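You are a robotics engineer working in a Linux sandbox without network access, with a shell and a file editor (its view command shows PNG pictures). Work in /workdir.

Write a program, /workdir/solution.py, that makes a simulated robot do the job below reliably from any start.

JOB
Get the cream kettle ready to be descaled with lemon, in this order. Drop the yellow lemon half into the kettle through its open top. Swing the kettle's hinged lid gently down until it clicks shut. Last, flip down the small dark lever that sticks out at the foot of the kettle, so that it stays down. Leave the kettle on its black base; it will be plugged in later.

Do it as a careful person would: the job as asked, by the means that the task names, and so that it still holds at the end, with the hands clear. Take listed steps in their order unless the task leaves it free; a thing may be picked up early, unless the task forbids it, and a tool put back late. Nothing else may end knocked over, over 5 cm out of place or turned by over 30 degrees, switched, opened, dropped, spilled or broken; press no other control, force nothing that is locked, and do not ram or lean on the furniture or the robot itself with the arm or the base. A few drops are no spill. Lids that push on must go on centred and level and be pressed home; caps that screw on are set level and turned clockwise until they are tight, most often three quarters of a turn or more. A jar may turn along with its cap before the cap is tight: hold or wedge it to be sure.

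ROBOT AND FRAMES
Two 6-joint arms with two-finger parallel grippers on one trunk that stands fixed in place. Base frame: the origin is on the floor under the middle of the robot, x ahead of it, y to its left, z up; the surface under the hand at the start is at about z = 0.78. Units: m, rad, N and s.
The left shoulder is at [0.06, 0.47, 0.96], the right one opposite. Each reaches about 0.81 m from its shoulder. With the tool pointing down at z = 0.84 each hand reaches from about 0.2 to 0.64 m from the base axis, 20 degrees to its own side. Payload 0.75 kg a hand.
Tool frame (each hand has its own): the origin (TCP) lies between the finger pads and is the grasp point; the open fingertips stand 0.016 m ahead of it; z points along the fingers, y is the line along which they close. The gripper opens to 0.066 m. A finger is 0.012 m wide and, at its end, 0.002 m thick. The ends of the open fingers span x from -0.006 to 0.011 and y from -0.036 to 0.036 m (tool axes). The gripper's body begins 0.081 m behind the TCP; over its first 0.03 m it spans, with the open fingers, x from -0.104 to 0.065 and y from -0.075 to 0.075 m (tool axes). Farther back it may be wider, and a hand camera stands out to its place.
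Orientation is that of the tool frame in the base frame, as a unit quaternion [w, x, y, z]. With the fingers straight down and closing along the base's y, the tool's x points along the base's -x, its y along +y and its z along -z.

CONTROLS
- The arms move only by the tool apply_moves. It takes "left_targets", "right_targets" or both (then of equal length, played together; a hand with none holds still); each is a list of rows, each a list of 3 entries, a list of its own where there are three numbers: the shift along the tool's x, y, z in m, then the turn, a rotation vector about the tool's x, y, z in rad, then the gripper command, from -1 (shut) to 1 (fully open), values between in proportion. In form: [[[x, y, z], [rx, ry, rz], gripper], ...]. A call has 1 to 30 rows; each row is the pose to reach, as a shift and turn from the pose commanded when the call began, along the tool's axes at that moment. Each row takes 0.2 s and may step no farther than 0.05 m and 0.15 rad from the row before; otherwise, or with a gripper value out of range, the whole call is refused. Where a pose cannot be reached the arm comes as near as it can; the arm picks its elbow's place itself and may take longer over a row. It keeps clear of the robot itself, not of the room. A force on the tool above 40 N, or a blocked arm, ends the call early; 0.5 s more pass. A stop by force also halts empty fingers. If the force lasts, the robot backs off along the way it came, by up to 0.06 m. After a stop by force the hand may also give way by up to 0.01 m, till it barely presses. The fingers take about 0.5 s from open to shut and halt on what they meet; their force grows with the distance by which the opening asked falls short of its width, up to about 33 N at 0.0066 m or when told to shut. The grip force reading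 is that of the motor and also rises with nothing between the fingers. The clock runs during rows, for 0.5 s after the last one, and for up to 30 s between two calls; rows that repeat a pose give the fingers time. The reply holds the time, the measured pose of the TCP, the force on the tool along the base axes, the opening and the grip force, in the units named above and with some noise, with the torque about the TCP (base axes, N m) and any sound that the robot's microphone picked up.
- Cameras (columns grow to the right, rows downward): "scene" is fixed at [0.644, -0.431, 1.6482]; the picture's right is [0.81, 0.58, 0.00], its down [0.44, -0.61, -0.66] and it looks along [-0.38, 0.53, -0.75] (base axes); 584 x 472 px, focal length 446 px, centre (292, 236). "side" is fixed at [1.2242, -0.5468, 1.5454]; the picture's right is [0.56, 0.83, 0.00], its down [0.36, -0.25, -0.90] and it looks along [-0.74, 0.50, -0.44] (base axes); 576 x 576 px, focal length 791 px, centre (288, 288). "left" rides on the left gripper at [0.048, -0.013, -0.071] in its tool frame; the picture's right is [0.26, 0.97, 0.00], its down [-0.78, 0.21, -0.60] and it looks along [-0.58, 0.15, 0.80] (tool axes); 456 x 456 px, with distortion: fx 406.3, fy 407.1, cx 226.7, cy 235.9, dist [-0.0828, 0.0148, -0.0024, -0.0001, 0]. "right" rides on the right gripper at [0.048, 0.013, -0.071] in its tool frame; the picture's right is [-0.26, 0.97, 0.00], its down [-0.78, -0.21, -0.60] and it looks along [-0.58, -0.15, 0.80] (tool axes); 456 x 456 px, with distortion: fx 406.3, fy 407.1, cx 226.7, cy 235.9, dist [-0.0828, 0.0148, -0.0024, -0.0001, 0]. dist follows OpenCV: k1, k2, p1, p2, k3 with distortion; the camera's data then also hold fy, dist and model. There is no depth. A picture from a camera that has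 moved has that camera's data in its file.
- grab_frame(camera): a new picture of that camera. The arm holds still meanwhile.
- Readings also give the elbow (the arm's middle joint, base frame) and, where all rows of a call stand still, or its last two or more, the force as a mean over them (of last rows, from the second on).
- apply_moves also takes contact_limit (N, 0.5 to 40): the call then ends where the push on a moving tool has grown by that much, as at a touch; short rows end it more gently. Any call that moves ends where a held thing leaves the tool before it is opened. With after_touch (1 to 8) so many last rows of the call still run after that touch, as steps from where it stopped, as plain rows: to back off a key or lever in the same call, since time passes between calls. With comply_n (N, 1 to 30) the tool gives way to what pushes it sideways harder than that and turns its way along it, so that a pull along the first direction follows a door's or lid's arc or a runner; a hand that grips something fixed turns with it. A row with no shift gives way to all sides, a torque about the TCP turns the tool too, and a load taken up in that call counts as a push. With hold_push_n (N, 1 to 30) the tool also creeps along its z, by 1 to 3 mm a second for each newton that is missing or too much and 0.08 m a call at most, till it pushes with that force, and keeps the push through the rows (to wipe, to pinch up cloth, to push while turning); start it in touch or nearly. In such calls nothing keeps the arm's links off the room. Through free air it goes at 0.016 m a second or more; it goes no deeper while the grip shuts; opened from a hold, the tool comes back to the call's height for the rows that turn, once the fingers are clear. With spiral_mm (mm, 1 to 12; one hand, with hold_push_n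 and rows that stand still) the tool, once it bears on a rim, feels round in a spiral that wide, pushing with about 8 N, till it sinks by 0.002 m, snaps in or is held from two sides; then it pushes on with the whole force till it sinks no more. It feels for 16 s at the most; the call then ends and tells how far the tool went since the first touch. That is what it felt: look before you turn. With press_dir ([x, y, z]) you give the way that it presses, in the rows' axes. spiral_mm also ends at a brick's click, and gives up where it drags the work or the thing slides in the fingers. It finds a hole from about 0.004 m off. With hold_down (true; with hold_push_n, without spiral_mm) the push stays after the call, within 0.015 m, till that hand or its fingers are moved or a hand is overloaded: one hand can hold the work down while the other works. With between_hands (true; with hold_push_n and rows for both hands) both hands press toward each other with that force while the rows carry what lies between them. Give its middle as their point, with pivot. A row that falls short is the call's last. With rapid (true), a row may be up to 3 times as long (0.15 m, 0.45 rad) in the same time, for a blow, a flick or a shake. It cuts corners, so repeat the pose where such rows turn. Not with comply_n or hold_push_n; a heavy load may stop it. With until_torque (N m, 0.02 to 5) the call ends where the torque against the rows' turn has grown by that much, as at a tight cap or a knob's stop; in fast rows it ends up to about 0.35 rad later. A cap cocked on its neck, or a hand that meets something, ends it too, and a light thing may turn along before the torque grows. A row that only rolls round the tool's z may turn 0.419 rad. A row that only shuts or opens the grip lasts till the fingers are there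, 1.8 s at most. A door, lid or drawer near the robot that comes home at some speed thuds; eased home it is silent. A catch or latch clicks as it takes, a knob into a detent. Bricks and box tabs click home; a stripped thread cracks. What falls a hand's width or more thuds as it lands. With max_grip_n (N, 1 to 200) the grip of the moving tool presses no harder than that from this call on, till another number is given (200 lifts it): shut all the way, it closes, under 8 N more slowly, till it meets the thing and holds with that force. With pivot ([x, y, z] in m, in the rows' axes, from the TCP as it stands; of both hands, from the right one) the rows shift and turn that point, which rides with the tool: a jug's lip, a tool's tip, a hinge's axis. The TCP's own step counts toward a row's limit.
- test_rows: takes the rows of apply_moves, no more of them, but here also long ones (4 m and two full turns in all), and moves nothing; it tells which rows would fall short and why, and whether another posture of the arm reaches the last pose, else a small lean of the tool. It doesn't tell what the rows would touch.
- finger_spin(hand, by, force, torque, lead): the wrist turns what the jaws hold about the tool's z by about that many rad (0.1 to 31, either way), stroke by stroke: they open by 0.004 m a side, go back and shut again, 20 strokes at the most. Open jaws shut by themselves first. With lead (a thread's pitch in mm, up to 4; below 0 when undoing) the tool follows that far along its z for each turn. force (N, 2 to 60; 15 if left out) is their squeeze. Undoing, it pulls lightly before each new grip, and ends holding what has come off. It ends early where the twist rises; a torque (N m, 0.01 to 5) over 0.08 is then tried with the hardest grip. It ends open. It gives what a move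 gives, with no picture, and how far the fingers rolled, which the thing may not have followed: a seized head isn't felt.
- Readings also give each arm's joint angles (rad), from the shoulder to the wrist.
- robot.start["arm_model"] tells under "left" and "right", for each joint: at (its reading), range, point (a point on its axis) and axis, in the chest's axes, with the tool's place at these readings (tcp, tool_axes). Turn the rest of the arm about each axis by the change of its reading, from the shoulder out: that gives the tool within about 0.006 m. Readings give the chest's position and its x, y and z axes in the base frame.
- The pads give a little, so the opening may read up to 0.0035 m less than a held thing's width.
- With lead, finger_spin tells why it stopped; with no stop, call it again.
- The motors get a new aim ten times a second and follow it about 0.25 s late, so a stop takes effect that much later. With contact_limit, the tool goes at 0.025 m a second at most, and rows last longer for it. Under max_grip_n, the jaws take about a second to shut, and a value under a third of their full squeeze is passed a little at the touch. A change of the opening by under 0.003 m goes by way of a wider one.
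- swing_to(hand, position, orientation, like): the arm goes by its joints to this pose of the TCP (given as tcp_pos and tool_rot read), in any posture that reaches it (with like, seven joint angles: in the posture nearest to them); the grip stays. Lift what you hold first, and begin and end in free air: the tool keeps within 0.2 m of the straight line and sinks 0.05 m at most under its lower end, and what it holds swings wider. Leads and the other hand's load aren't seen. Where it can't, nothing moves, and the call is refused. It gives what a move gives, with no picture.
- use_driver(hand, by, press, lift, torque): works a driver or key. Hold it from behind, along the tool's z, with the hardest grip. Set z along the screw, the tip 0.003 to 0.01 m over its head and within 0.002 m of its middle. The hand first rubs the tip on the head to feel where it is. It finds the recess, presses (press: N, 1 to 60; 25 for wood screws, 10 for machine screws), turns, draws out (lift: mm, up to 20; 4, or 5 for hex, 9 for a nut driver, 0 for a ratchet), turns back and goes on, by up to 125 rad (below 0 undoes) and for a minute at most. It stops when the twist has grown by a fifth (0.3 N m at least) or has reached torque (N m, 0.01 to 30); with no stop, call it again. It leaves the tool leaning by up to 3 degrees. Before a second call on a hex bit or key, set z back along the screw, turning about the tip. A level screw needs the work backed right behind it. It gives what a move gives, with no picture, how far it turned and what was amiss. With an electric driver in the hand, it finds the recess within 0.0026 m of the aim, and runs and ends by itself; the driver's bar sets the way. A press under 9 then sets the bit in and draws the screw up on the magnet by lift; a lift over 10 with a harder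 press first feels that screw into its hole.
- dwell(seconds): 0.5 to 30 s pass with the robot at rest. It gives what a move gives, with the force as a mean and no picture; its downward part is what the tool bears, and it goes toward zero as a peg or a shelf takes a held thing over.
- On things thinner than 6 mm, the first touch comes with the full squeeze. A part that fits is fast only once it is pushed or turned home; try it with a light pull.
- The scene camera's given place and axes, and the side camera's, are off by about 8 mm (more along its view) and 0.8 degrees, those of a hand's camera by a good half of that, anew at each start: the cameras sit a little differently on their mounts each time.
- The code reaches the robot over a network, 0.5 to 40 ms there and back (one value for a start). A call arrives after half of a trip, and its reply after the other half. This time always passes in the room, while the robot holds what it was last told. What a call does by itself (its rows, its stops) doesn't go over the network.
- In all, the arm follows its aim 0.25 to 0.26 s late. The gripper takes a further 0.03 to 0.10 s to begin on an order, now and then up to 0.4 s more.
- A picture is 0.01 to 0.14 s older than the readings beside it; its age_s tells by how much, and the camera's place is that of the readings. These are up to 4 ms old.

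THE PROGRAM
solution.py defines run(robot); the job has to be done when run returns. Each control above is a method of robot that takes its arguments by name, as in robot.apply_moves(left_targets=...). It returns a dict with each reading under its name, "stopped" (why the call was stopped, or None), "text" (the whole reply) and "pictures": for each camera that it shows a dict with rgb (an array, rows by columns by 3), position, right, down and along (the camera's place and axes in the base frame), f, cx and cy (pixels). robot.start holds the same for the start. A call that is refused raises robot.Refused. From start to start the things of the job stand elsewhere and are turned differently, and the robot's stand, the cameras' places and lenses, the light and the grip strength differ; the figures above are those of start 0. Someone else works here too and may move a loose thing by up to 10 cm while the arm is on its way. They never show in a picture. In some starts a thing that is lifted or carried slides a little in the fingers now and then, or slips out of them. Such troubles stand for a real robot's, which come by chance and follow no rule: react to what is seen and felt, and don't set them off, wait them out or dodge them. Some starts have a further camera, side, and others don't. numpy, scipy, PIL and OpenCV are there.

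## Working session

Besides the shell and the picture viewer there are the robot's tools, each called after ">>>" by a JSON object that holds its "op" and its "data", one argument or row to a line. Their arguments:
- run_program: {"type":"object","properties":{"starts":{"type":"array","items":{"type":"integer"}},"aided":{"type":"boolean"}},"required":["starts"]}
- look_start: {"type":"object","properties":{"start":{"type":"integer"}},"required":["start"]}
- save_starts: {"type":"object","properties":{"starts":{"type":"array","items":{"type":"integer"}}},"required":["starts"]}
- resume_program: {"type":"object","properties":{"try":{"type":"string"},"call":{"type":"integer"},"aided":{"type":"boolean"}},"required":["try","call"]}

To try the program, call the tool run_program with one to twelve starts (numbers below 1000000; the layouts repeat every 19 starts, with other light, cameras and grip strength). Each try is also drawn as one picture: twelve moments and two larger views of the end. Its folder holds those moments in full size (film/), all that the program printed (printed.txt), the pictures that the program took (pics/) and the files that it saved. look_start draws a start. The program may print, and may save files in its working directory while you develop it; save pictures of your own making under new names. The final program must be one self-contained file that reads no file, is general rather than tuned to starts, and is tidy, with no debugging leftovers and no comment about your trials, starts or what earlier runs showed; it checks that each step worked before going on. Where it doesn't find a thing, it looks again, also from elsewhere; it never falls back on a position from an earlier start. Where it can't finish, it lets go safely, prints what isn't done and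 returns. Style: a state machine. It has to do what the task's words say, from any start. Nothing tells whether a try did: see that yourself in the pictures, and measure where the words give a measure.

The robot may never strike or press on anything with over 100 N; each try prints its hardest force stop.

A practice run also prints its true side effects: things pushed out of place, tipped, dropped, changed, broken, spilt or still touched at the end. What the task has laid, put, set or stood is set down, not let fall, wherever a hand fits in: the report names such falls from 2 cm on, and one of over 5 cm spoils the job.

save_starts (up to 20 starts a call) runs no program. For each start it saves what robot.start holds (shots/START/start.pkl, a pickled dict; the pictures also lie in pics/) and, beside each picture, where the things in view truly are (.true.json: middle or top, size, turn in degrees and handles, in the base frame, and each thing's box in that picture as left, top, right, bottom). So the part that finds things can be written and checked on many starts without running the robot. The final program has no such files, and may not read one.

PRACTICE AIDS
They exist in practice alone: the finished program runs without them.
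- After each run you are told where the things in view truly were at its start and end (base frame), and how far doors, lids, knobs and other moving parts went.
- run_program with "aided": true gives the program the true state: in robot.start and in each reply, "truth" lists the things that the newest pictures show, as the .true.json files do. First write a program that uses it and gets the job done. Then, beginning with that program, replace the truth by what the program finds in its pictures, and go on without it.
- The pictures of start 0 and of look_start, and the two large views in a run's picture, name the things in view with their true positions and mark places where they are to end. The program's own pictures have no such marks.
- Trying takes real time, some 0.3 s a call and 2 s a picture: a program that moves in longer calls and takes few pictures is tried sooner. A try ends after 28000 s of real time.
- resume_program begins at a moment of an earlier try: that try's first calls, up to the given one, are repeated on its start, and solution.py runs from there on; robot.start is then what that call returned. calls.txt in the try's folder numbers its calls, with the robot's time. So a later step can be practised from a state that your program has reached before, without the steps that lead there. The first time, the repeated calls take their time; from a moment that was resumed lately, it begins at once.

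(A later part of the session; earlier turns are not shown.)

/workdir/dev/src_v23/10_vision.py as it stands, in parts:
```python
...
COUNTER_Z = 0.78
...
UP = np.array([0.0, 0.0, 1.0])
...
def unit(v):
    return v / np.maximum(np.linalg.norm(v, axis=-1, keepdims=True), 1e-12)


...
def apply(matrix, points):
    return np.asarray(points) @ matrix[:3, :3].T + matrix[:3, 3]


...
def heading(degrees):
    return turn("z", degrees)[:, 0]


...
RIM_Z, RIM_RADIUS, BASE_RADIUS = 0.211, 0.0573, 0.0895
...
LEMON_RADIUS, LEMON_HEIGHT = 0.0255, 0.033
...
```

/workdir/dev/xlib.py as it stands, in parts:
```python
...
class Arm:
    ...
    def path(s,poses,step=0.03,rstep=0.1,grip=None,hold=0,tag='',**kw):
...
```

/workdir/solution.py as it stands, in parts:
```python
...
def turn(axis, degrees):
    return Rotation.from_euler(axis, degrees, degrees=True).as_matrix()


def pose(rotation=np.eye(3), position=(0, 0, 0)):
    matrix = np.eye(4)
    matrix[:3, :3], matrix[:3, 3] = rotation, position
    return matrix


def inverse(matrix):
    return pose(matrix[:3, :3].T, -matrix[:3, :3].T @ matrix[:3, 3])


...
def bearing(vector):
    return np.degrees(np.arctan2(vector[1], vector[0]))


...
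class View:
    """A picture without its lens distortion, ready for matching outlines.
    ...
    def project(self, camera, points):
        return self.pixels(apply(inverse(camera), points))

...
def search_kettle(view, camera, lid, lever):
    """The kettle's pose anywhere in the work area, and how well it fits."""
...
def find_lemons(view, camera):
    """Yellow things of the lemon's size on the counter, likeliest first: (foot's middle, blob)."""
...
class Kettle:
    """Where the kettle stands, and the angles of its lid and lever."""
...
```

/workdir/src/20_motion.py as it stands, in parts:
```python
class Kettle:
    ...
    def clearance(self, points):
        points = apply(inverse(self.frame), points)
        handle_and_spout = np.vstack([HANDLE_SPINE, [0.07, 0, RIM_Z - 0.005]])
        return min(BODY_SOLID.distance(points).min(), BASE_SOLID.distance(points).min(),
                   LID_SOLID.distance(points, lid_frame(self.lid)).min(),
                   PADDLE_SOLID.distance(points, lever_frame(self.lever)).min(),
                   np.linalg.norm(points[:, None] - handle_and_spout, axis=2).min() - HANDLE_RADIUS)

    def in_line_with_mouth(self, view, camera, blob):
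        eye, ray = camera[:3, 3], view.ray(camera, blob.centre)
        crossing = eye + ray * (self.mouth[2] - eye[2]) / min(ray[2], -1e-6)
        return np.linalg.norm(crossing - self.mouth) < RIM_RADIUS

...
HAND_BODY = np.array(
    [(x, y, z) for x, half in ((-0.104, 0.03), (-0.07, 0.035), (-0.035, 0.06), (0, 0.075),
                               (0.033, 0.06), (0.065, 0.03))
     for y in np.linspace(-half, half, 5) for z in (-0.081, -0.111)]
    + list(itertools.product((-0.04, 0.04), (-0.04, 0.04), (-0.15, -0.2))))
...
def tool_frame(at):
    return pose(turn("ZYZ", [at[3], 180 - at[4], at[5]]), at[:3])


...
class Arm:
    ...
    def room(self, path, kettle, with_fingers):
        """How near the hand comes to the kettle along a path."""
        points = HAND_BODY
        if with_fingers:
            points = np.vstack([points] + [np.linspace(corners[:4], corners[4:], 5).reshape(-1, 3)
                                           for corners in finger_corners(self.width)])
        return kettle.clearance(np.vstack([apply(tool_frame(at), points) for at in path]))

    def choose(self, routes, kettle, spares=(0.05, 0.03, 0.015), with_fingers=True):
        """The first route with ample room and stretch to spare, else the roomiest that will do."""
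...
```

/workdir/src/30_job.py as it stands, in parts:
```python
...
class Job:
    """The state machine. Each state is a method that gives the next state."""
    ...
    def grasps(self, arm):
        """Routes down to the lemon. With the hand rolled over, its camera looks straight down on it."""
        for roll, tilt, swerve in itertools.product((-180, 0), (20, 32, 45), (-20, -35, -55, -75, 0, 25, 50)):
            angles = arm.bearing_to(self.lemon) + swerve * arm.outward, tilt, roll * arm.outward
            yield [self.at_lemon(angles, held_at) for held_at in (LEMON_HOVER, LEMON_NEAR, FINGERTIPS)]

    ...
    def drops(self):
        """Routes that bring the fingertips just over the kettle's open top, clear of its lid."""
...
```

```bash
cd /workdir; cat src/10_vision.py
```

```text
"""Get the kettle ready for descaling: lemon half in, lid shut, lever down.

The fixed cameras tell roughly where things are. Before each step the working
hand fits an outline model of the kettle to its own picture, which tells where
its fingers truly are, and the step is then made relative to the kettle.

Lengths are in metres and angles in degrees. Poses are 4 x 4 matrices.
"""
import itertools
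from collections import Counter, namedtuple
from enum import Enum, auto

import cv2
import numpy as np
from scipy.interpolate import CubicSpline
from scipy.optimize import least_squares
from scipy.spatial import ConvexHull
from scipy.spatial.transform import Rotation

COUNTER_Z = 0.78
WORK_AREA = ((0.20, 0.80), (-0.55, 0.60))
UP = np.array([0.0, 0.0, 1.0])


# ------------------------------------------------------------------ geometry

def unit(v):
    return v / np.maximum(np.linalg.norm(v, axis=-1, keepdims=True), 1e-12)


def turn(axis, degrees):
    return Rotation.from_euler(axis, degrees, degrees=True).as_matrix()


def pose(rotation=np.eye(3), position=(0, 0, 0)):
    matrix = np.eye(4)
    matrix[:3, :3], matrix[:3, 3] = rotation, position
    return matrix


def inverse(matrix):
    return pose(matrix[:3, :3].T, -matrix[:3, :3].T @ matrix[:3, 3])


def apply(matrix, points):
    return np.asarray(points) @ matrix[:3, :3].T + matrix[:3, 3]


def nudge(twist, about):
    """The pose that turns by twist[3:] (rad) about a point and shifts by twist[:3]."""
    rotation = Rotation.from_rotvec(twist[3:]).as_matrix()
    return pose(rotation, twist[:3] + about - rotation @ about)


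def bearing(vector):
    return np.degrees(np.arctan2(vector[1], vector[0]))


def heading(degrees):
    return turn("z", degrees)[:, 0]


def ring(radius, height, angles, centre=0.0):
    return np.stack([centre + radius * np.cos(angles), radius * np.sin(angles),
                     height + 0 * angles], axis=-1)


def lathe(profile, centre=0.0, count=48):
    angles = np.linspace(0, 2 * np.pi, count, endpoint=False)
    return np.vstack([ring(radius, height, angles, centre) for radius, height in profile])


# -------------------------------------------------------------------- shapes
# The kettle's frame: origin on the counter under its axis, x toward the spout.
# An outline has one row per sample: point, tangent, outward direction, contrast
# (1: brighter outside, 0: either way) and the part that it belongs to.

WALL, FOOT, RIM, GAUGE, HANDLE, LID, KNOB, LEVER, BASE, FINGER = range(10)

RIM_Z, RIM_RADIUS, BASE_RADIUS = 0.211, 0.0573, 0.0895
LID_OPEN, LEVER_DOWN = 82.0, 14.0
LEVER_BEARING = 120.0
KNOB_CENTRE = np.array([0.0745, 0.0, 0.0227])
PADDLE_TOP = np.array([0.039, 0.0, 0.004])
LEMON_RADIUS, LEMON_HEIGHT = 0.0255, 0.033
FULL_OPENING = 0.066


def wall_radius(height):
    return 0.0796 - 0.1112 * (height - 0.0337)


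def lid_frame(angle):
    return pose(turn("y", -angle), [-0.062, 0, 0.215])


def lever_frame(angle):
    return pose(turn("z", LEVER_BEARING)) @ pose(turn("y", angle), [0.0726, 0, 0.038])


class Solid:
    """A convex body."""

    def __init__(self, vertices):
        self.vertices = np.array(vertices, float)
        self.faces = np.unique(ConvexHull(self.vertices).equations.round(6), axis=0)

    def hides(self, points, eye, frame=np.eye(4), margin=0.0012):
        """Which of the points lie behind it, seen from the eye."""
        points, eye = apply(inverse(frame), points), apply(inverse(frame), eye)
        height = points @ self.faces[:, :3].T + self.faces[:, 3] + margin
        rate = (eye - points) @ self.faces[:, :3].T
        crossing = -height / np.where(np.abs(rate) < 1e-12, 1e-12, rate)
        enters = np.where(rate < 0, crossing, 0).max(axis=1)
        leaves = np.where(rate >= 0, crossing, 1).min(axis=1)
        return enters < leaves

    def distance(self, points, frame=np.eye(4)):
        """A lower bound on how far each point is from it; negative inside."""
        points = apply(inverse(frame), points)
        return (points @ self.faces[:, :3].T + self.faces[:, 3]).max(axis=1)

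    def outline(self, eye, frame, spacing, contrast, part):
        vertices = apply(frame, self.vertices)
        centre = vertices.mean(axis=0)
        along = unit(centre - eye)
        across = unit(np.cross(along, np.eye(3)[np.abs(along).argmin()]))
        rays = vertices - eye
        flat = rays @ np.array([across, np.cross(along, across)]).T / (rays @ along)[:, None]
        start = ConvexHull(flat).vertices
        end = np.roll(start, -1)
        run = np.r_[0, np.cumsum(np.linalg.norm(flat[end] - flat[start], axis=1))]
        stations = np.arange(0, run[-1], spacing / np.linalg.norm(centre - eye))
        side = np.searchsorted(run, stations, "right") - 1
        share = ((stations - run[side]) / np.diff(run)[side])[:, None]
        tangents = vertices[end[side]] - vertices[start[side]]
        points = vertices[start[side]] + share * tangents
        return edge(points, unit(points - centre), contrast, part, tangents)


def edge(points, outward, contrast, part, tangents=None):
    tangents = np.gradient(points, axis=0) if tangents is None else tangents
    return np.hstack([points, unit(tangents), np.broadcast_to(outward, points.shape),
                      np.tile([contrast, part], (len(points), 1))])


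def tube_outline(spine, radius, eye, contrast, part):
    tangents = np.gradient(spine, axis=0)
    outward = unit(np.cross(tangents, spine - eye))
    return np.vstack([edge(spine + side * radius * outward, side * outward, contrast, part, tangents)
                      for side in (-1, 1)])


BODY_SOLID = Solid(lathe([(0.0796, 0.016), (0.0796, 0.0337), (0.0602, 0.208)], count=32))
BASE_SOLID = Solid(lathe([(BASE_RADIUS, 0.001), (BASE_RADIUS, 0.02)], count=60))
LID_SOLID = Solid(np.minimum(lathe([(0.0566, -0.0047), (0.0576, -0.0012), (0.0566, 0.0022),
                                    (0.0403, 0.0065), (0.0173, 0.0095)], 0.0613, 60), [0.1026, 1, 1]))
KNOB_SOLID = Solid(lathe([(0.0094, 0.0187), (0.0114, 0.0211), (0.0114, 0.0242), (0.0094, 0.0266)],
                         KNOB_CENTRE[0], 36))
PADDLE_SOLID = Solid(list(itertools.product((0.0244, 0.0521), (-0.0128, 0.0128), (-0.0018, 0.0042))))
HANDLE_RADIUS = 0.0105
HANDLE_SPINE = CubicSpline(
    [0, 1, 2, 3, 5.5, 8, 9, 10, 11.5],
    [[-0.084, 0, 0.054], [-0.101, 0, 0.0586], [-0.1194, 0, 0.068], [-0.1255, 0, 0.086],
     [-0.1242, 0, 0.125], [-0.1222, 0, 0.164], [-0.1175, 0, 0.182], [-0.101, 0, 0.1932],
     [-0.072, 0, 0.1938]])(np.linspace(0, 11.5, 36))
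INNER_FLOOR = lathe([(0.056, 0.058)])
LEMON_DOME = lathe([(LEMON_RADIUS * np.cos(a), LEMON_HEIGHT * np.sin(a))
                    for a in np.linspace(0, 1.5, 12)], count=32)


def kettle_outline(eye, lid, lever):
    """The kettle's edges that can be seen from the eye, with lid and lever at these angles."""
    pieces = []
    heights = np.linspace(0.039, 0.183, 22)
    half_turn = np.arccos(np.clip(wall_radius(eye[2]) / max(np.hypot(*eye[:2]), 1e-6), -1, 1))
    for angle in np.arctan2(eye[1], eye[0]) + half_turn * np.array([-1, 1]):
        pieces.append(edge(ring(wall_radius(heights), heights, angle + 0 * heights),
                           [np.cos(angle), np.sin(angle), 0], 0, WALL))
    around = np.linspace(-np.pi, np.pi, 90)
    pieces.append(edge(ring(wall_radius(0.0337), 0.0337, around), UP, 1, FOOT))
    around = np.linspace(-np.pi, np.pi, 64)
    spout = np.exp(-(np.degrees(around) / 17.4) ** 2)
    pieces.append(tube_outline(ring(RIM_RADIUS + 0.0203 * spout, RIM_Z + 0.0013 * spout, around),
                               0.0018, eye, 0, RIM))
    heights = np.linspace(0.054, 0.158, 16)
    for angle, side in ((np.radians(68), -1), (np.radians(88), 1)):
        pieces.append(edge(ring(wall_radius(heights), heights, angle + 0 * heights),
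                           [-side * np.sin(angle), side * np.cos(angle), 0], 1, GAUGE))
    for height, side in ((0.051, -1), (0.161, 1)):
        pieces.append(edge(ring(wall_radius(height), height, np.radians(np.linspace(70, 86, 6))),
                           side * UP, 1, GAUGE))
    pieces += [tube_outline(HANDLE_SPINE, HANDLE_RADIUS, eye, 1, HANDLE),
               LID_SOLID.outline(eye, lid_frame(lid), 0.005, 1, LID),
               KNOB_SOLID.outline(eye, lid_frame(lid), 0.003, 0, KNOB),
               PADDLE_SOLID.outline(eye, lever_frame(lever), 0.003, 0, LEVER),
               BASE_SOLID.outline(eye, np.eye(4), 0.015, 1, BASE)]
    edges = np.vstack(pieces)
    points, part = edges[:, :3], edges[:, 10]
    sight = unit(eye - points)
    facing = (unit(points * [1, 1, 0]) * sight).sum(axis=1) + 0.1 * sight[:, 2]
    hidden = np.isin(part, (FOOT, GAUGE)) & (facing < 0.2)
    hidden |= (part == RIM) & (facing < 0.1) & (eye[2] < RIM_Z + 0.014)
    hidden |= (part != RIM) & BODY_SOLID.hides(points, eye, margin=0.002)
    hidden |= (part != LID) & LID_SOLID.hides(points, eye, lid_frame(lid))
    hidden |= KNOB_SOLID.hides(points, eye, lid_frame(lid))
    hidden |= PADDLE_SOLID.hides(points, eye, lever_frame(lever))
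    return edges[~hidden]


def finger_outline(opening):
    """The fingers' edges as the hand's camera sees them, in the tool frame."""
    lines = [((0.0084, 0.0017, 0.016), (0.0157, 0.0175, -0.02), (1, 0, 0), 30),
             ((0.0084, 0.0, 0.016), (-0.0013, 0.0, 0.016), (0, -1, 0), 12),
             ((-0.0013, 0.0, 0.016), (-0.0177, 0.0045, -0.03), (0, -1, 0), 30)]
    pieces = []
    for side, (start, end, outward, count) in itertools.product((-1, 1), lines):
        points = np.linspace(start, end, count + 2)[1:-1] + [0, opening / 2, 0]
        mirror = np.array([1, side, 1])
        pieces.append(edge(points * mirror, outward * mirror, 1, FINGER))
    return np.vstack(pieces)


def finger_corners(opening):
    """The corners of each finger, in the tool frame."""
    corners = np.array(list(itertools.product((-0.0013, 0.0084), (0, 0.002), (0.016,)))
                       + list(itertools.product((-0.0234, 0.021), (0.005, 0.029), (-0.046,))))
    return [(corners + [0, opening / 2, 0]) * [1, side, 1] for side in (-1, 1)]


# -------------------------------------------------------------------- vision

Fit = namedtuple("Fit", "camera quality")
Blob = namedtuple("Blob", "centre area width whole")

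GOOD_FIT, FAIR_FIT = 0.42, 0.3
DIRECTIONS = 16


def sample(image, pixels):
    pixels = pixels.astype(np.float32)
    return cv2.remap(image, pixels[..., 0], pixels[..., 1], cv2.INTER_LINEAR)


def edge_strength(grad_x, grad_y, normals, contrast):
    """How much a gradient looks like an edge with this normal, from 0 to 1."""
    across = grad_x * normals[..., 0] + grad_y * normals[..., 1]
    along = np.abs(grad_x * normals[..., 1] - grad_y * normals[..., 0])
    excess = np.maximum(np.where(contrast == 0, np.abs(across), across) - along, 0)
    return excess / (excess + 0.15)


class View:
    """A picture without its lens distortion, ready for matching outlines.

    The methods take "camera" as the camera's pose in the frame of the points given.
    """

    def __init__(self, picture):
        self.focal = np.array([picture["f"], picture.get("fy") or picture["f"]], float)
        self.middle = np.array([picture["cx"], picture["cy"]], float)
        self.rgb = np.ascontiguousarray(picture["rgb"], np.uint8)
        if picture.get("dist") is not None:
            lens = np.vstack([np.c_[np.diag(self.focal), self.middle], UP])
            self.rgb = cv2.undistort(self.rgb, lens, np.array(picture["dist"], float))
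        axes = np.array([picture["right"], picture["down"], picture["along"]], float).T
        self.camera = pose(Rotation.from_matrix(axes).as_matrix(), picture["position"])
        self.size = np.array(self.rgb.shape[1::-1])
        self.covered = np.zeros(self.rgb.shape[:2], np.uint8)
        shade = np.sqrt(cv2.GaussianBlur(self.rgb.astype(np.float32).mean(axis=2), (0, 0), 1.0) + 8)
        self.grad_x = cv2.Sobel(shade, cv2.CV_32F, 1, 0) / 8
        self.grad_y = cv2.Sobel(shade, cv2.CV_32F, 0, 1) / 8

    def pixels(self, local):
        return local[..., :2] / np.maximum(local[..., 2:], 1e-3) * self.focal + self.middle

    def project(self, camera, points):
        return self.pixels(apply(inverse(camera), points))

    def ray(self, camera, pixel):
        return camera[:3, :3] @ unit(np.r_[(np.array(pixel) - self.middle) / self.focal, 1])

    def cover(self, camera, bodies):
        """Leave out what these convex bodies hide."""
        for corners in bodies:
            hull = cv2.convexHull(self.project(camera, corners).astype(np.int32))
            cv2.fillConvexPoly(self.covered, hull, 255)
        self.covered = cv2.dilate(self.covered, np.ones((9, 9), np.uint8))

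    def shows(self, pixels):
        inside = ((pixels > 3) & (pixels < self.size - 4)).all(axis=-1)
        return inside & (sample(self.covered, np.clip(pixels, 0, self.size)[None])[0] == 0)

    def trace(self, camera, edges):
        """The pixels of an outline, and its outward normals there."""
        points = edges[:, :3]
        pixels = self.project(camera, points)
        tangents = unit(self.project(camera, points + 1e-4 * edges[:, 3:6]) - pixels)
        normals = tangents[:, ::-1] * [1, -1]
        outward = self.project(camera, points + 1e-4 * edges[:, 6:9]) - pixels
        return pixels, np.where((outward * normals).sum(axis=1, keepdims=True) < 0, -normals, normals)

    def match(self, pixels, normals, contrast, reach):
        """For each sample: how far off the likeliest edge lies (px), and how likely it is."""
        offsets = np.arange(-np.ceil(2.5 * reach) - 1, np.ceil(2.5 * reach) + 1.1, 0.5)
        probes = pixels[:, None] + offsets[:, None] * normals[:, None]
        strength = edge_strength(sample(self.grad_x, probes), sample(self.grad_y, probes),
                                 normals[:, None], contrast[:, None])
        before, here, after = strength[:, :-2], strength[:, 1:-1], strength[:, 2:]
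        peaks = offsets[1:-1] + np.clip(0.25 * (before - after)
                                        / np.minimum(before - 2 * here + after, -1e-9), -0.25, 0.25)
        likely = here * (here >= before) * (here > after) * np.exp(-0.5 * (peaks / reach) ** 2)
        best = np.arange(len(pixels)), likely.argmax(axis=1)
        return peaks[best], likely[best]

    def support(self, camera, edges, least=40):
        """How well the visible part of an outline lies on edges, from 0 to 1."""
        pixels, normals = self.trace(camera, edges)
        seen = self.shows(pixels)
        if not seen.any():
            return 0.0
        likely = self.match(pixels[seen], normals[seen], edges[seen, 9], 1.5)[1]
        return likely.sum() / max(seen.sum(), least)

    def edge_maps(self, slack):
        """Edge strength within slack pixels: a map for each direction, then for each pair."""
        disc = cv2.getStructuringElement(cv2.MORPH_ELLIPSE, (2 * slack + 1,) * 2)
        maps = []
        for angle in np.arange(DIRECTIONS) * 2 * np.pi / DIRECTIONS:
            normal = np.array([np.cos(angle), np.sin(angle)], np.float32)
            strength = edge_strength(self.grad_x, self.grad_y, normal, 1) * (self.covered == 0)
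            maps.append(cv2.GaussianBlur(cv2.dilate(strength, disc), (0, 0), slack * 0.7))
        half = DIRECTIONS // 2
        maps = np.array(maps + [np.maximum(a, b) for a, b in zip(maps[:half], maps[half:])])
        maps -= 0.8 * maps.mean(axis=(1, 2), keepdims=True)
        maps[:, [0, -1], :] = maps[:, :, [0, -1]] = maps[:, self.covered > 0] = 0
        return maps

    def rate(self, maps, camera, edges, twists, about):
        """A rough score for the outline under each of many nudges of the camera."""
        normals = self.trace(camera, edges)[1]
        index = np.rint(np.arctan2(normals[:, 1], normals[:, 0]) / (2 * np.pi) * DIRECTIONS).astype(int)
        index = np.where(edges[:, 9] == 0, DIRECTIONS + index % (DIRECTIONS // 2), index % DIRECTIONS)
        scores = []
        for batch in np.array_split(twists, 1 + len(twists) // 2000):
            turns = Rotation.from_rotvec(batch[:, 3:]).as_matrix()
            moved = (edges[:, :3] - about - batch[:, None, :3]) @ turns + about
            pixels = np.clip(self.project(camera, moved) + 0.5, 0, self.size - 1).astype(int)
            scores.append(maps[index, pixels[..., 1], pixels[..., 0]].mean(axis=1))
        return np.concatenate(scores)

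    def refine(self, camera, outline, about, doubt, twist):
        """Improve a nudge of the camera till the outline lies on the picture's edges."""
        twist = twist.copy()
        for reach in (4, 3, 2, 1.5):
            edges = outline((nudge(twist, about) @ camera)[:3, 3])
            for _ in range(3):
                moved = nudge(twist, about) @ camera
                pixels, normals = self.trace(moved, edges)
                seen = self.shows(pixels)
                if seen.sum() < 20:
                    return Fit(moved, 0.0)
                pixels, normals, points = pixels[seen], normals[seen], edges[seen, :3]
                offsets, likely = self.match(pixels, normals, edges[seen, 9], reach)
                slopes = np.array([
                    ((self.project(nudge(twist + step, about) @ camera, points) - pixels)
                     * normals).sum(axis=1) / 1e-5 for step in 1e-5 * np.eye(6)])
                weighted = slopes * 0.2 * likely / (1 + (offsets / (0.6 * reach)) ** 2)
                twist += np.linalg.solve(weighted @ slopes.T + np.diag(doubt ** -2.0),
                                         weighted @ offsets - twist / doubt ** 2)
        moved = nudge(twist, about) @ camera
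        strain = 0.002 * np.sum((twist / doubt) ** 2)
        return Fit(moved, self.support(moved, outline(moved[:3, 3])) - strain)

    def align(self, camera, outline, about, shift_doubt, turn_doubt):
        """The camera pose near the given one at which outline(eye) fits best."""
        doubt = np.repeat([shift_doubt, np.radians(turn_doubt)], 3)
        edges = outline(camera[:3, 3])
        edges = edges[(np.abs(self.project(camera, edges[:, :3]) - self.middle) < 0.65 * self.size).all(axis=1)]
        if len(edges) < 40:
            return Fit(camera, 0.0)
        edges = edges[::max(1, len(edges) // 130)]
        random = np.random.default_rng(0)
        twists = np.zeros((1, 6))
        for slack, count, scatter, keep in ((6, 20000, 1.1, 60), (4, 120, 0.25, 40), (2, 120, 0.1, 200)):
            twists = np.vstack([twists, np.repeat(twists, count, axis=0)
                                + scatter * doubt * random.standard_normal((count * len(twists), 6))])
            scores = self.rate(self.edge_maps(slack), camera, edges, twists, about)
            twists = twists[np.argsort(0.001 * ((twists / doubt) ** 2).sum(axis=1) - scores)[:keep]]
        starts = [np.zeros(6)]
        for twist in twists:
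            if len(starts) < 5 and all(np.linalg.norm((twist - other) / doubt) > 0.6 for other in starts):
                starts.append(twist)
        return max((self.refine(camera, outline, about, doubt, twist) for twist in starts),
                   key=lambda fit: fit.quality)

    def yellow_blobs(self):
        """Patches of yellow peel, alone and with their glare, and pale cut faces. Largest first."""
        red, green, blue = cv2.split(cv2.GaussianBlur(self.rgb, (0, 0), 0.8).astype(np.float32))
        light = np.minimum(red, green)
        tint = (light - blue - 8) / (red + 1) * (green > 0.68 * red) * (green < 1.15 * red)
        peel = tint > 0.42
        peel_or_pale = peel | (light > 215) | (light > 160) & (tint > 0.06)
        blobs = []
        for mask in (peel, peel_or_pale):
            for contour in contours(mask):
                centre, area = centre_and_area(contour)
                blob = Blob(centre, area, 2 * cv2.minEnclosingCircle(contour)[1], self.shows(contour).all())
                inside = cv2.fillPoly(np.zeros_like(self.covered), [contour.astype(np.int32)], 1)
                border = cv2.dilate(inside, np.ones((9, 9), np.uint8)) - inside
                mean_tint, fullness = cv2.mean(tint, inside)[0], area / blob.width ** 2
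                convex = cv2.contourArea(contour) > 0.85 * area
                is_peel = fullness > 0.25 and (mask is peel or convex and mean_tint > 0.35)
                is_face = (fullness > 0.55 and convex and blob.whole and mean_tint > 0.06
                           and cv2.mean(light, border)[0] < 0.7 * cv2.mean(light, inside)[0])
                if is_peel or is_face:
                    blobs.append(blob)
        return sorted(blobs, key=lambda blob: -blob.area)


def contours(mask):
    mask = cv2.morphologyEx(mask.astype(np.uint8), cv2.MORPH_OPEN, np.ones((3, 3), np.uint8))
    return [contour[:, 0].astype(np.float32)
            for contour in cv2.findContours(mask, cv2.RETR_EXTERNAL, cv2.CHAIN_APPROX_NONE)[0]
            if cv2.contourArea(contour) > 20]


def centre_and_area(pixels):
    moments = cv2.moments(cv2.convexHull(pixels.astype(np.float32)))
    return np.array([moments["m10"], moments["m01"]]) / max(moments["m00"], 1e-9), moments["m00"]


def search_kettle(view, camera, lid, lever):
    """The kettle's pose anywhere in the work area, and how well it fits."""
    def outline(eye):
        return kettle_outline(eye, lid, lever)

    def rate_around(maps, place, yaw, shifts, parts):
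        local = inverse(pose(turn("z", yaw), place)) @ camera
        edges = outline(local[:3, 3])
        twists = np.c_[-shifts @ turn("z", yaw), np.zeros_like(shifts)]
        return view.rate(maps, local, edges[np.isin(edges[:, 10], parts)], twists, np.zeros(3))

    def grid(half, count):
        steps = np.linspace(-half, half, count)
        return np.array(list(itertools.product(steps, steps, [0.0])))

    distance = np.linalg.norm(camera[:3, 3] - [np.mean(WORK_AREA[0]), 0, COUNTER_Z])
    maps = view.edge_maps(int(np.clip(0.005 * view.focal[0] / distance + 0.5, 2, 6)))
    places, scores = [], []
    for x, y in itertools.product(*(np.arange(low + 0.05, high, 0.1) for low, high in WORK_AREA)):
        cell = np.array([x, y, COUNTER_Z])
        if view.shows(view.project(camera, cell + np.outer([0.05, 0.2], UP))).any():
            places += list(cell + grid(0.046, 13))
            scores += list(rate_around(maps, cell, bearing(camera[:3, 3] - cell), grid(0.046, 13),
                                       (WALL, FOOT, RIM)))
    peaks = []
    for index in np.argsort(scores)[::-1]:
        if all(np.linalg.norm(places[index] - peak) > 0.03 for peak in peaks):
            peaks.append(places[index])
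        if len(peaks) == 6:
            break
    guesses = []
    for place, yaw in itertools.product(peaks, range(0, 360, 12)):
        scores = rate_around(maps, place, yaw, grid(0.018, 7), range(BASE))
        guesses.append((scores.max(), pose(turn("z", yaw), place + grid(0.018, 7)[scores.argmax()])))
    guesses.sort(key=lambda guess: -guess[0])
    doubt = np.r_[0.02, 0.02, 0.01, np.radians([0.8, 0.8, 10])]
    fits = [view.refine(inverse(guess) @ camera, outline, np.zeros(3), doubt, np.zeros(6))
            for _, guess in guesses[:4]]
    if not fits:
        return None, 0.0
    best = max(fits, key=lambda fit: fit.quality)
    found = camera @ inverse(best.camera)
    return pose(turn("z", bearing(found[:3, 0])), [*found[:2, 3], COUNTER_Z]), best.quality


def find_lemons(view, camera):
    """Yellow things of the lemon's size on the counter, likeliest first: (foot's middle, blob)."""
    found = []
    for blob in view.yellow_blobs():
        ray = view.ray(camera, blob.centre)
        if ray[2] > -0.1:
            continue
        distance = (COUNTER_Z + 0.4 * LEMON_HEIGHT - camera[2, 3]) / ray[2]
        foot = np.r_[(camera[:3, 3] + distance * ray)[:2], COUNTER_Z]
        size = blob.width / view.focal[0] * distance * (ray @ camera[:3, 2]) ** 1.5 / (2 * LEMON_RADIUS)
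        if (0.55 < size < 1.45 and all(low < value < high for value, (low, high) in zip(foot, WORK_AREA))
                and all(np.linalg.norm(foot - other) > LEMON_RADIUS for _, other, _ in found)):
            found.append((abs(size - 1), foot, blob))
    return [(foot, blob) for _, foot, blob in sorted(found, key=lambda item: item[0])]


def fit_lemon(view, camera, foot, blob):
    """Where a lemon half, cut face down, must stand to fill this blob."""
    eye = camera[:3, 3]
    for _ in range(8):
        centre, area = centre_and_area(view.project(camera, foot + LEMON_DOME))
        ray = unit(foot - eye) + view.ray(camera, blob.centre) - view.ray(camera, centre)
        foot = eye + unit(ray) * np.linalg.norm(foot - eye) * np.sqrt(area / blob.area)
    return foot


def yellow_share(view, camera, border):
    """How much of the area within a border is yellower than the rest of it, however dim."""
    area = np.zeros_like(view.covered)
    cv2.fillConvexPoly(area, view.project(camera, border).astype(np.int32), 1)
    area = (area > 0) & (view.covered == 0)
    if not area.any():
        return 0.0
    red, green, blue = cv2.split(cv2.GaussianBlur(view.rgb.astype(np.float32), (0, 0), 2))
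    tint = ((np.minimum(red, green) - blue) / (red + 6))[area]
    return np.mean(tint > np.median(tint) + 0.2)
```

```bash
cd /workdir; ls dev shots | head -70; cat runs/027_start414/pics/038_scene.json | head -30; cat > dev/chk414.py <<'EOF'
import sys, json, numpy as np, cv2
sys.path.insert(0, '/workdir')
from solution import *
def load(p):
    d = json.load(open(p + '.json')); d['rgb'] = cv2.imread(p + '.png')[..., ::-1]; return d
P = 'runs/027_start414/pics/'
frames = {}; cams = {}
for n, f in (('scene', '001_scene'), ('side', '002_side')):
    v = View(load(P + f)); fr, q = search_kettle(v, v.camera, 82, 0); frames[n] = fr; cams[n] = v.camera; print(n, fr[:2, 3], q)
mean = np.mean(list(frames.values()), axis=0); K = Kettle(pose(turn('z', bearing(mean[:3, 0])), mean[:3, 3]))
crops = []
for n, f in (('scene', '045_scene'), ('side', '046_side')):
    v = View(load(P + f)); cam = K.frame @ inverse(frames[n]) @ cams[n]
    for foot, b in find_lemons(v, cam): print(n, foot.round(3), 'r', np.linalg.norm(foot - K.foot).round(3), b)
    c = v.project(cam, K.foot + [-0.016, 0.105, 0.03]).astype(int)
    crops.append(cv2.resize(cv2.getRectSubPix(v.rgb, (100, 100), tuple(map(float, c)))[..., ::-1], None, fx=5, fy=5, interpolation=cv2.INTER_CUBIC))
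cv2.imwrite('dev/crop414.png', np.hstack(crops))
EOF
python dev/chk414.py
```

```text
dev:
build.sh
callstat.py
crop.py
fcal.py
fcal2.py
fing.py
kcal.py
kcal2.py
kfit.pkl
kfit2.pkl
kmod.py
mkfaults.py
mont.py
mounts.pkl
pinchstat.py
solution_v23_final.py
solution_v27_final.py
src_v12
src_v20
src_v23
summ.py
summ2.py
swingstat.py
t.py
tl.py
tl2.py
tnear.py
tplan.py
tv1.py
tv2.py
vis.py
wrap.py
x1.py
x2.py
x3.py
x4.py
x_faults.py
x_pinch.py
x_swingpics.py
x_tight.py
xlib.py

shots:
0
1
10
100
101
102
103
104
105
106
107
108
109
11
110
111
112
113
114
115
116
117
118
119
12
120
{"position": [0.522, 0.6526, 1.6858], "right": [-0.9373, 0.3486, 0.0], "down": [0.2462, 0.662, -0.7079], "along": [-0.2467, -0.6635, -0.7063], "f": 558.6, "cx": 292.0, "cy": 236.0, "age_s": 0.116}scene [ 0.39502672 -0.09041116] 0.6861074743894405
side [ 0.41112183 -0.10794403] 0.6929489370548354
scene [ 0.386 -0.016  0.78 ] r 0.084 Blob(centre=array([244.1282277 , 316.47359155]), area=568.0, width=29.15496063232422, whole=np.True_)
side [0.417 0.018 0.78 ] r 0.118 Blob(centre=array([335.81098039, 434.89986928]), area=637.5, width=37.68297576904297, whole=np.True_)
```

View /workdir/dev/crop414.png

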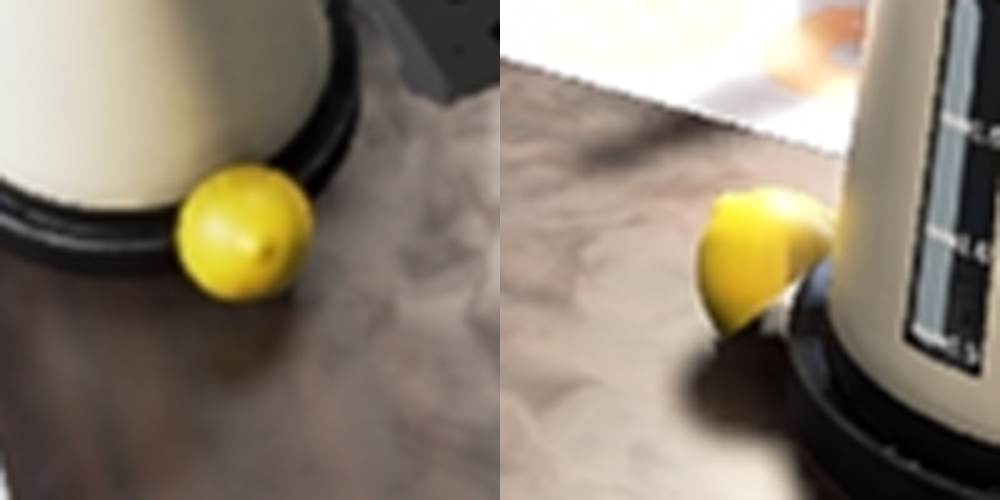

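```bash
cd /workdir; cat dev/tplan.py; echo ------; cat dev/x_faults.py; echo ------; cat dev/mkfaults.py; echo -----; cat dev/xlib.py | head -40; nproc
```

```text
import pickle,json,types,time,sys
exec(open('src/10_vision.py').read()+open('src/20_motion.py').read()+open('src/30_job.py').read())
rng=np.random.default_rng(int(sys.argv[1]) if len(sys.argv)>1 else 0)
def follow(self,route,pace): self.at=route[-1]
Arm.follow=follow
Arm.sight=lambda *a,**k:None
fails=Counter();tot=Counter()
def why(arm,goal,k):
    p=fill_in([arm.at,goal],BRISK)
    return ''.join('.' if arm.reaches(a,.004) else 'x' for a in [arm.at]+p), round(arm.room(p,k,True),3)
for s in range(19):
    d=pickle.load(open(f'shots/{s}/start.pkl','rb'));t={x['name']:x for x in json.load(open(f'shots/{s}/pics/000_scene.true.json'))['things']}
    t.update({x['name']:x for x in json.load(open(f'shots/{s}/pics/000_side.true.json'))['things']})
    job=Job(types.SimpleNamespace(start=d));job.kettle=k=Kettle(pose(turn('z',90+rng.normal()*3),np.array(t['kettle lid']['pivot'])*[1,1,0]+[0,.062,.78]))
    job.lemon=np.r_[t['lemon half']['centre'][:2],.78]
    if s%2: job.lemon[:2]+=heading(rng.uniform(0,360))[:2]*0.1
    for arm in job.arms:
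        arm.mount=arm.mount.copy()
        arm.turn_error=Rotation.from_rotvec(unit(rng.normal(size=3))*np.radians(rng.uniform(2,6))).as_matrix();arm.shift_error=rng.normal(size=3)*.005
        S={'start':arm.at.copy(),'park':arm.lookout(.26,10)}
        for i,pl in enumerate(((0.2, 35), (0.3, 60), (0.4, 45), (0.36, 15))): S[f'survey{i}']=arm.lookout(*pl)
        S['mount3']=arm.lookout(.24+.09,40,45);S['mount5']=arm.lookout(.24+.11,-15,55)
        az=arm.bearing_to(k.foot)+rng.choice([0,8,-8])
        if arm.side=='left':
            job.visits[State.RECOVER]=rng.integers(3);S['overR']=arm.choose(job.overlooks(arm,True),k)[0]
            g=arm.choose(job.grasps(arm),k)
            if g is None: print(s,'no grasp',job.lemon,k.foot)
            else:
                S['hover']=g[0];job.picked_at=g[2];job.arm=arm;S['lift']=shifted(g[2],.05)
                dr=arm.choose(job.drops(),k);pk=arm.choose(job.peeks(arm),k)
                if dr is None or pk is None: print(s,'no drop/peek',dr is None,pk is None,g[0][3:])
                else: S['predrop']=dr[0];S['drop']=dr[-1];S['peek']=pk[0]
        else:
            S['over']=arm.choose(job.overlooks(arm,False),k)[0]
            sw=arm.choose(job.swings(arm),Kettle(k.frame,0),with_fingers=False);pr=arm.choose(job.presses(arm),k,with_fingers=False)
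            if sw is None or pr is None: print(s,'no swing/press',sw is None,pr is None)
            else: S['knob']=shifted(sw[0],.025,.15);S['lever']=pr[0]
        for a,b in itertools.permutations(S,2):
            if a=='start' and 0 or b in('start','lift','drop') or rng.random()<.5: continue
            arm.at=S[a];tot[a,b]+=1
            try: arm.travel(S[b],k)
            except Setback:
                fails[arm.side,a,b]+=1
                if fails[arm.side,a,b]==1: print(s,arm.side,a,b,*why(arm,S[b],k))
print(sum(fails.values()),sum(tot.values()),fails.most_common(20))
------


# fault injection (dev only)
_TAB = {'middrop0.5:105': [0.6885, 0.5988, 1.4817, 0.2547, 0.1388, 1.1798], 'knobslip5:110': [0.6035, -0.3855, 1.6823, 0.3004, 0.4701, 1.176], 'giveup:109': [1.0337, -0.5642, 2.302, 0.3007, 0.4695, 1.1781]}
_run0 = run
def run(robot):
    sig = np.r_[robot.start["pictures"]["scene"]["position"], robot.start["left_tcp_pos"]]
    mode = min(_TAB, key=lambda k: np.linalg.norm(sig - _TAB[k])).split(":")[0]
    if min(np.linalg.norm(sig - v) for v in _TAB.values()) > 0.003: mode = "none"
    print("MODE", mode, end=" ")
    init = Job.__init__
    def init2(self, r):
        init(self, r)
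        if mode == "noside": self.cameras.pop("side", None)
        if mode == "nofixed": self.cameras.clear()
    Job.__init__ = init2
    once = [True]
    def first():
        r, once[0] = once[0], False
        return r
    if mode == "lostkettle":
        f = Job.check_lid
        def g(self):
            if first(): self.kettle.frame = pose(position=[0.05, -0.05, 0]) @ self.kettle.frame
            return f(self)
        Job.check_lid = g
    if mode.startswith("middrop"):
        f = Job.carry_lemon
        def g(self):
            if first():
                a = self.arm; route = a.choose(self.drops(), self.kettle)
                share = float(mode[7:])
                up = shifted(a.at, up=0.02)
                goal = up + share * (route[0] - up)
                a.travel(goal, self.kettle, STEADY); a.grip(FULL_OPENING); a.grip(0, LEMON_GRIP)
                raise Setback("injected drop")
            return f(self)
        Job.carry_lemon = g
    if mode == "emptypeek":
        f = Job.grasp_lemon
        def g(self):
            if first(): return State.CHECK_LEMON
            return f(self)
        Job.grasp_lemon = g
    if mode == "roll0":
        f = Job.grasps
        Job.grasps = lambda self, arm: [r for r in f(self, arm) if r[0][5] == 0]
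    if mode == "giveup":
        Job.drops = lambda self: []
    if mode.startswith("knobslip"):
        f = Arm.step_to; n = [0]
        def g(self, *a, **k):
            if _STATE[0] == "swing_lid":
                n[0] += 1
                if n[0] == int(mode[8:]): self.grip(KNOB_OPENING); raise Setback("injected slip")
            return f(self, *a, **k)
        Arm.step_to = g
    _run0(robot)
------
import pickle,sys
modes=dict(a.split('=') for a in sys.argv[1:])
tab={}
for s,m in modes.items():
    st=pickle.load(open(f'/workdir/shots/{s}/start.pkl','rb'))
    tab[m+':'+s]=[*map(float,st['pictures']['scene']['position']),*st['left_tcp_pos']]
open('dev/x_faults.py','w').write('''

# fault injection (dev only)
_TAB = %r
_run0 = run
def run(robot):
    sig = np.r_[robot.start["pictures"]["scene"]["position"], robot.start["left_tcp_pos"]]
    mode = min(_TAB, key=lambda k: np.linalg.norm(sig - _TAB[k])).split(":")[0]
    print("MODE", mode, end=" ")
    init = Job.__init__
    def init2(self, r):
        init(self, r)
        if mode == "noside": self.cameras.pop("side", None)
        if mode == "nofixed": self.cameras.clear()
    Job.__init__ = init2
    once = [True]
    def first():
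        r, once[0] = once[0], False
        return r
    if mode == "lostkettle":
        f = Job.check_lid
        def g(self):
            if first(): self.kettle.frame = pose(position=[0.05, -0.05, 0]) @ self.kettle.frame
            return f(self)
        Job.check_lid = g
    if mode.startswith("middrop"):
        f = Job.carry_lemon
        def g(self):
            if first():
                a = self.arm; route = a.choose(self.drops(), self.kettle)
                share = float(mode[7:])
                up = shifted(a.at, up=0.02)
                goal = up + share * (route[0] - up)
                a.travel(goal, self.kettle, STEADY); a.grip(FULL_OPENING); a.grip(0, LEMON_GRIP)
                raise Setback("injected drop")
            return f(self)
        Job.carry_lemon = g
    if mode == "emptypeek":
        f = Job.grasp_lemon
        def g(self):
            if first(): return State.CHECK_LEMON
            return f(self)
        Job.grasp_lemon = g
    if mode == "roll0":
        f = Job.grasps
        Job.grasps = lambda self, arm: [r for r in f(self, arm) if r[0][5] == 0]
    if mode == "giveup":
        Job.drops = lambda self: []
    if mode.startswith("knobslip"):
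        f = Arm.step_to; n = [0]
        def g(self, *a, **k):
            if _STATE[0] == "swing_lid":
                n[0] += 1
                if n[0] == int(mode[8:]): self.grip(KNOB_OPENING); raise Setback("injected slip")
            return f(self, *a, **k)
        Arm.step_to = g
    _run0(robot)
''' % tab)
-----
import numpy as np, pickle, cv2
from scipy.spatial.transform import Rotation as Rot
def q2R(q): return Rot.from_quat([q[1],q[2],q[3],q[0]]).as_matrix()
def R2q(R):
    x,y,z,w=Rot.from_matrix(R).as_quat(); return [w,x,y,z]
def tool_R(az,tilt,roll=0.):
    """fingers lean by tilt from straight down toward azimuth az (deg)"""
    return Rot.from_euler('z',az,degrees=True).as_matrix()@Rot.from_euler('y',-tilt,degrees=True).as_matrix()@np.diag([-1.,1,-1])@Rot.from_euler('z',roll,degrees=True).as_matrix()
LOG=[]
class Arm:
    def __init__(s,robot,side):
        s.r=robot;s.side=side;s.last=robot.start;s.grip=1.0
        s.cp=s.p.copy();s.cR=s.R.copy()
    @property
    def p(s): return np.array(s.last[s.side+'_tcp_pos'])
    @property
    def R(s): return q2R(s.last[s.side+'_tool_rot'])
    def rep(s,tag=''):
        l=s.last;k=s.side
        print(f"{tag:10s}{k[0]} t={l['time']:.1f} p={s.p.round(4)} err={((s.p-s.cp)*1000).round(1)} rerr={np.degrees(Rot.from_matrix(s.R@s.cR.T).as_rotvec()).round(1)} F={l[k+'_ft_force']} w={l[k+'_grip_width']} gf={l[k+'_grip_force']} stop={l['stopped']}", [ (a,b) for a,b in l.items() if 'sound' in a])
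    def path(s,poses,step=0.03,rstep=0.1,grip=None,hold=0,tag='',**kw):
        if grip is not None: s.grip=grip
        pts=[];p0,R0=s.cp,s.cR
        for p1,R1 in poses:
            p1=np.array(p1,float);rv=Rot.from_matrix(R0.T@R1).as_rotvec()
            n=max(1,int(np.ceil(max(np.linalg.norm(p1-p0)/step,np.linalg.norm(rv)/rstep))))
            for i in range(1,n+1): pts.append((p0+(p1-p0)*i/n,R0@Rot.from_rotvec(rv*i/n).as_matrix()))
            p0,R0=p1,R1
        pts+=[pts[-1]]*hold
        while pts:
            ch,pts=pts[:30],pts[30:]
            rows=[[list(s.cR.T@(p-s.cp)),list(Rot.from_matrix(s.cR.T@R).as_rotvec()),s.grip] for p,R in ch]
            s.last=s.r.apply_moves(**{s.side+'_targets':rows},**kw)
            s.cp,s.cR=ch[-1]
            if s.last['stopped']:
                s.rep(tag);print(s.last['text']);s.cp=s.p.copy();s.cR=s.R.copy();return False
        s.rep(tag);return True
    def go(s,p,R=None,**kw): return s.path([(p,s.cR if R is None else R)],**kw)
    def snap(s,tag='',cam=None):
        r=s.r.grab_frame(camera=cam or s.side);r['tag']=tag;r['cam']=cam or s.side;LOG.append(r);return r
2
```

```bash
cd /workdir; cp -r src dev/src_v27; python - <<'EOF'
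p='src/20_motion.py'; s=open(p).read()
s=s.replace('''    def in_line_with_mouth(self, view, camera, blob):''','''    def beside(self, foot):
        """The nearest place where a lemon can lie: outside the base, and propped up where it overlaps that."""
        offset = (foot - self.foot) * [1, 1, 0]
        radius = max(np.linalg.norm(offset), BASE_RADIUS + 0.012)
        return self.foot + radius * unit(offset) + max(BASE_RADIUS + LEMON_RADIUS - radius, 0) * UP

    def in_line_with_mouth(self, view, camera, blob):''')
s=s.replace('''        """How near the hand comes to the kettle along a path."""
''','''        """How near the hand comes to the kettle, or its body to the counter, along a path."""
''')
s=s.replace('''        return kettle.clearance(np.vstack([apply(tool_frame(at), points) for at in path]))
''','''        points = np.array([apply(tool_frame(at), points) for at in path])
        return min(kettle.clearance(points.reshape(-1, 3)), points[:, :len(HAND_BODY), 2].min() - COUNTER_Z)
''')
open(p,'w').write(s)
EOF
cat > dev/cover.py <<'EOF'
import pickle,json,types,time,sys
exec(open('src/10_vision.py').read()+open('src/20_motion.py').read()+open('src/30_job.py').read())
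d=pickle.load(open('shots/0/start.pkl','rb'))
job=Job(types.SimpleNamespace(start=d))
for kx,ky in ((0.42,-0.10),(0.52,-0.10),(0.52,0.0),(0.42,-0.05)):
    job.kettle=k=Kettle(pose(turn('z',90),[kx,ky,.78]))
    print('kettle',kx,ky); print('     ',*[f'{b:9d}' for b in range(-60,250,30)])
    for r in (0.08,0.115,0.15,0.2):
        row=[]
        for b in range(-60,250,30):
            job.lemon=k.beside(k.foot+r*heading(b)); c='.'
            for arm in job.arms:
                g=arm.choose(job.grasps(arm),k)
                if g is None: continue
                job.picked_at=g[2];job.arm=arm
                dr=arm.choose(job.drops(),k)
                c=(arm.side[0].upper() if dr is not None else arm.side[0])+f"{g[0][4]:.0f}{'r' if g[0][5] else '-'}{1000*arm.room(g,k,True):.0f}"
                break
            row.append(f'{c:>9}')
        print(f'{r:.3f}',*row,flush=True)
EOF
time python dev/cover.py
```

```text
kettle 0.42 -0.1
            -60       -30         0        30        60        90       120       150       180       210       240
0.080     r45r2         .         .         .     L45-5    L45-13     L45-4    L45-10     L45-5    r45-11     r45-4
0.115    r45-11     r45-3         .         .    L32r17    L32r24    L32r16    L45-22    L45-17    r45-21     r32r7
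0.150    r32r29    r20r19    r45-16    L45-17    L32r29    L20r41    L20r47    L20r24    L20-17     L45-7    r20r24
0.200    r20r18    r20r43    r45-29    L45-29    L32r29    L20r58    L20r58    L20r58    L20r48    L45-24    r20r57
kettle 0.52 -0.1
            -60       -30         0        30        60        90       120       150       180       210       240
0.080         .         .         .         .         .     L45-9     L45-9    L45-14     L45-7     r45-6     r45r3
0.115     r45-6         .         .         .     L45-2    L45-21    L32r21    L45-27    L45-14    r45-19    r45-14
0.150    r32-20    r32r15         .         .    L45-28    L32r29    L20r50    L20r30    L32r16    r32-16    r20r22
0.200    r32r29    r45-29         .         .    L45-29    L20r58    L20r58    L20r58    L32r29    r20r45    r20r53
kettle 0.52 0.0
            -60       -30         0        30        60        90       120       150       180       210       240
0.080         .         .         .         .         .    L45-12    L45-12    L45-10     L45-5    r45-10     r45r5
0.115         .         .         .         .    L45-10    L32r16    L32r25    L45-23    L45-11     L45-6    r45-10
0.150    r45-22         .         .     L45-8    L32r21    L20r36    L20r53    L20r35    L20r17    L45-16    r20r24
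0.200    r32r28         .         .         .    L32r29    L20r58    L20r58    L20r58    L20r51    L32-20    r20r58
kettle 0.42 -0.05
            -60       -30         0        30        60        90       120       150       180       210       240
0.080     r45r6         .         .         .    L45-13    L45-11     L45-6    L45-11     L45-6    r45-13     r45r5
0.115    r45-16     r45-6         .         .    L32r26    L32r22    L32r18    L45-24    L45-18    r45-21     r32r8
0.150    r20r19    r32r16         .    L45-17    L20r22    L20r39    L20r49    L20r26    L20-18    L45-14    r20r23
0.200    r20r21    r32r29    r45-18    L45-29    L20r58    L20r58    L20r58    L20r58    L20r48    L32-23    r20r58
real	1m19.635s
user	1m18.870s
sys	0m0.222s
```

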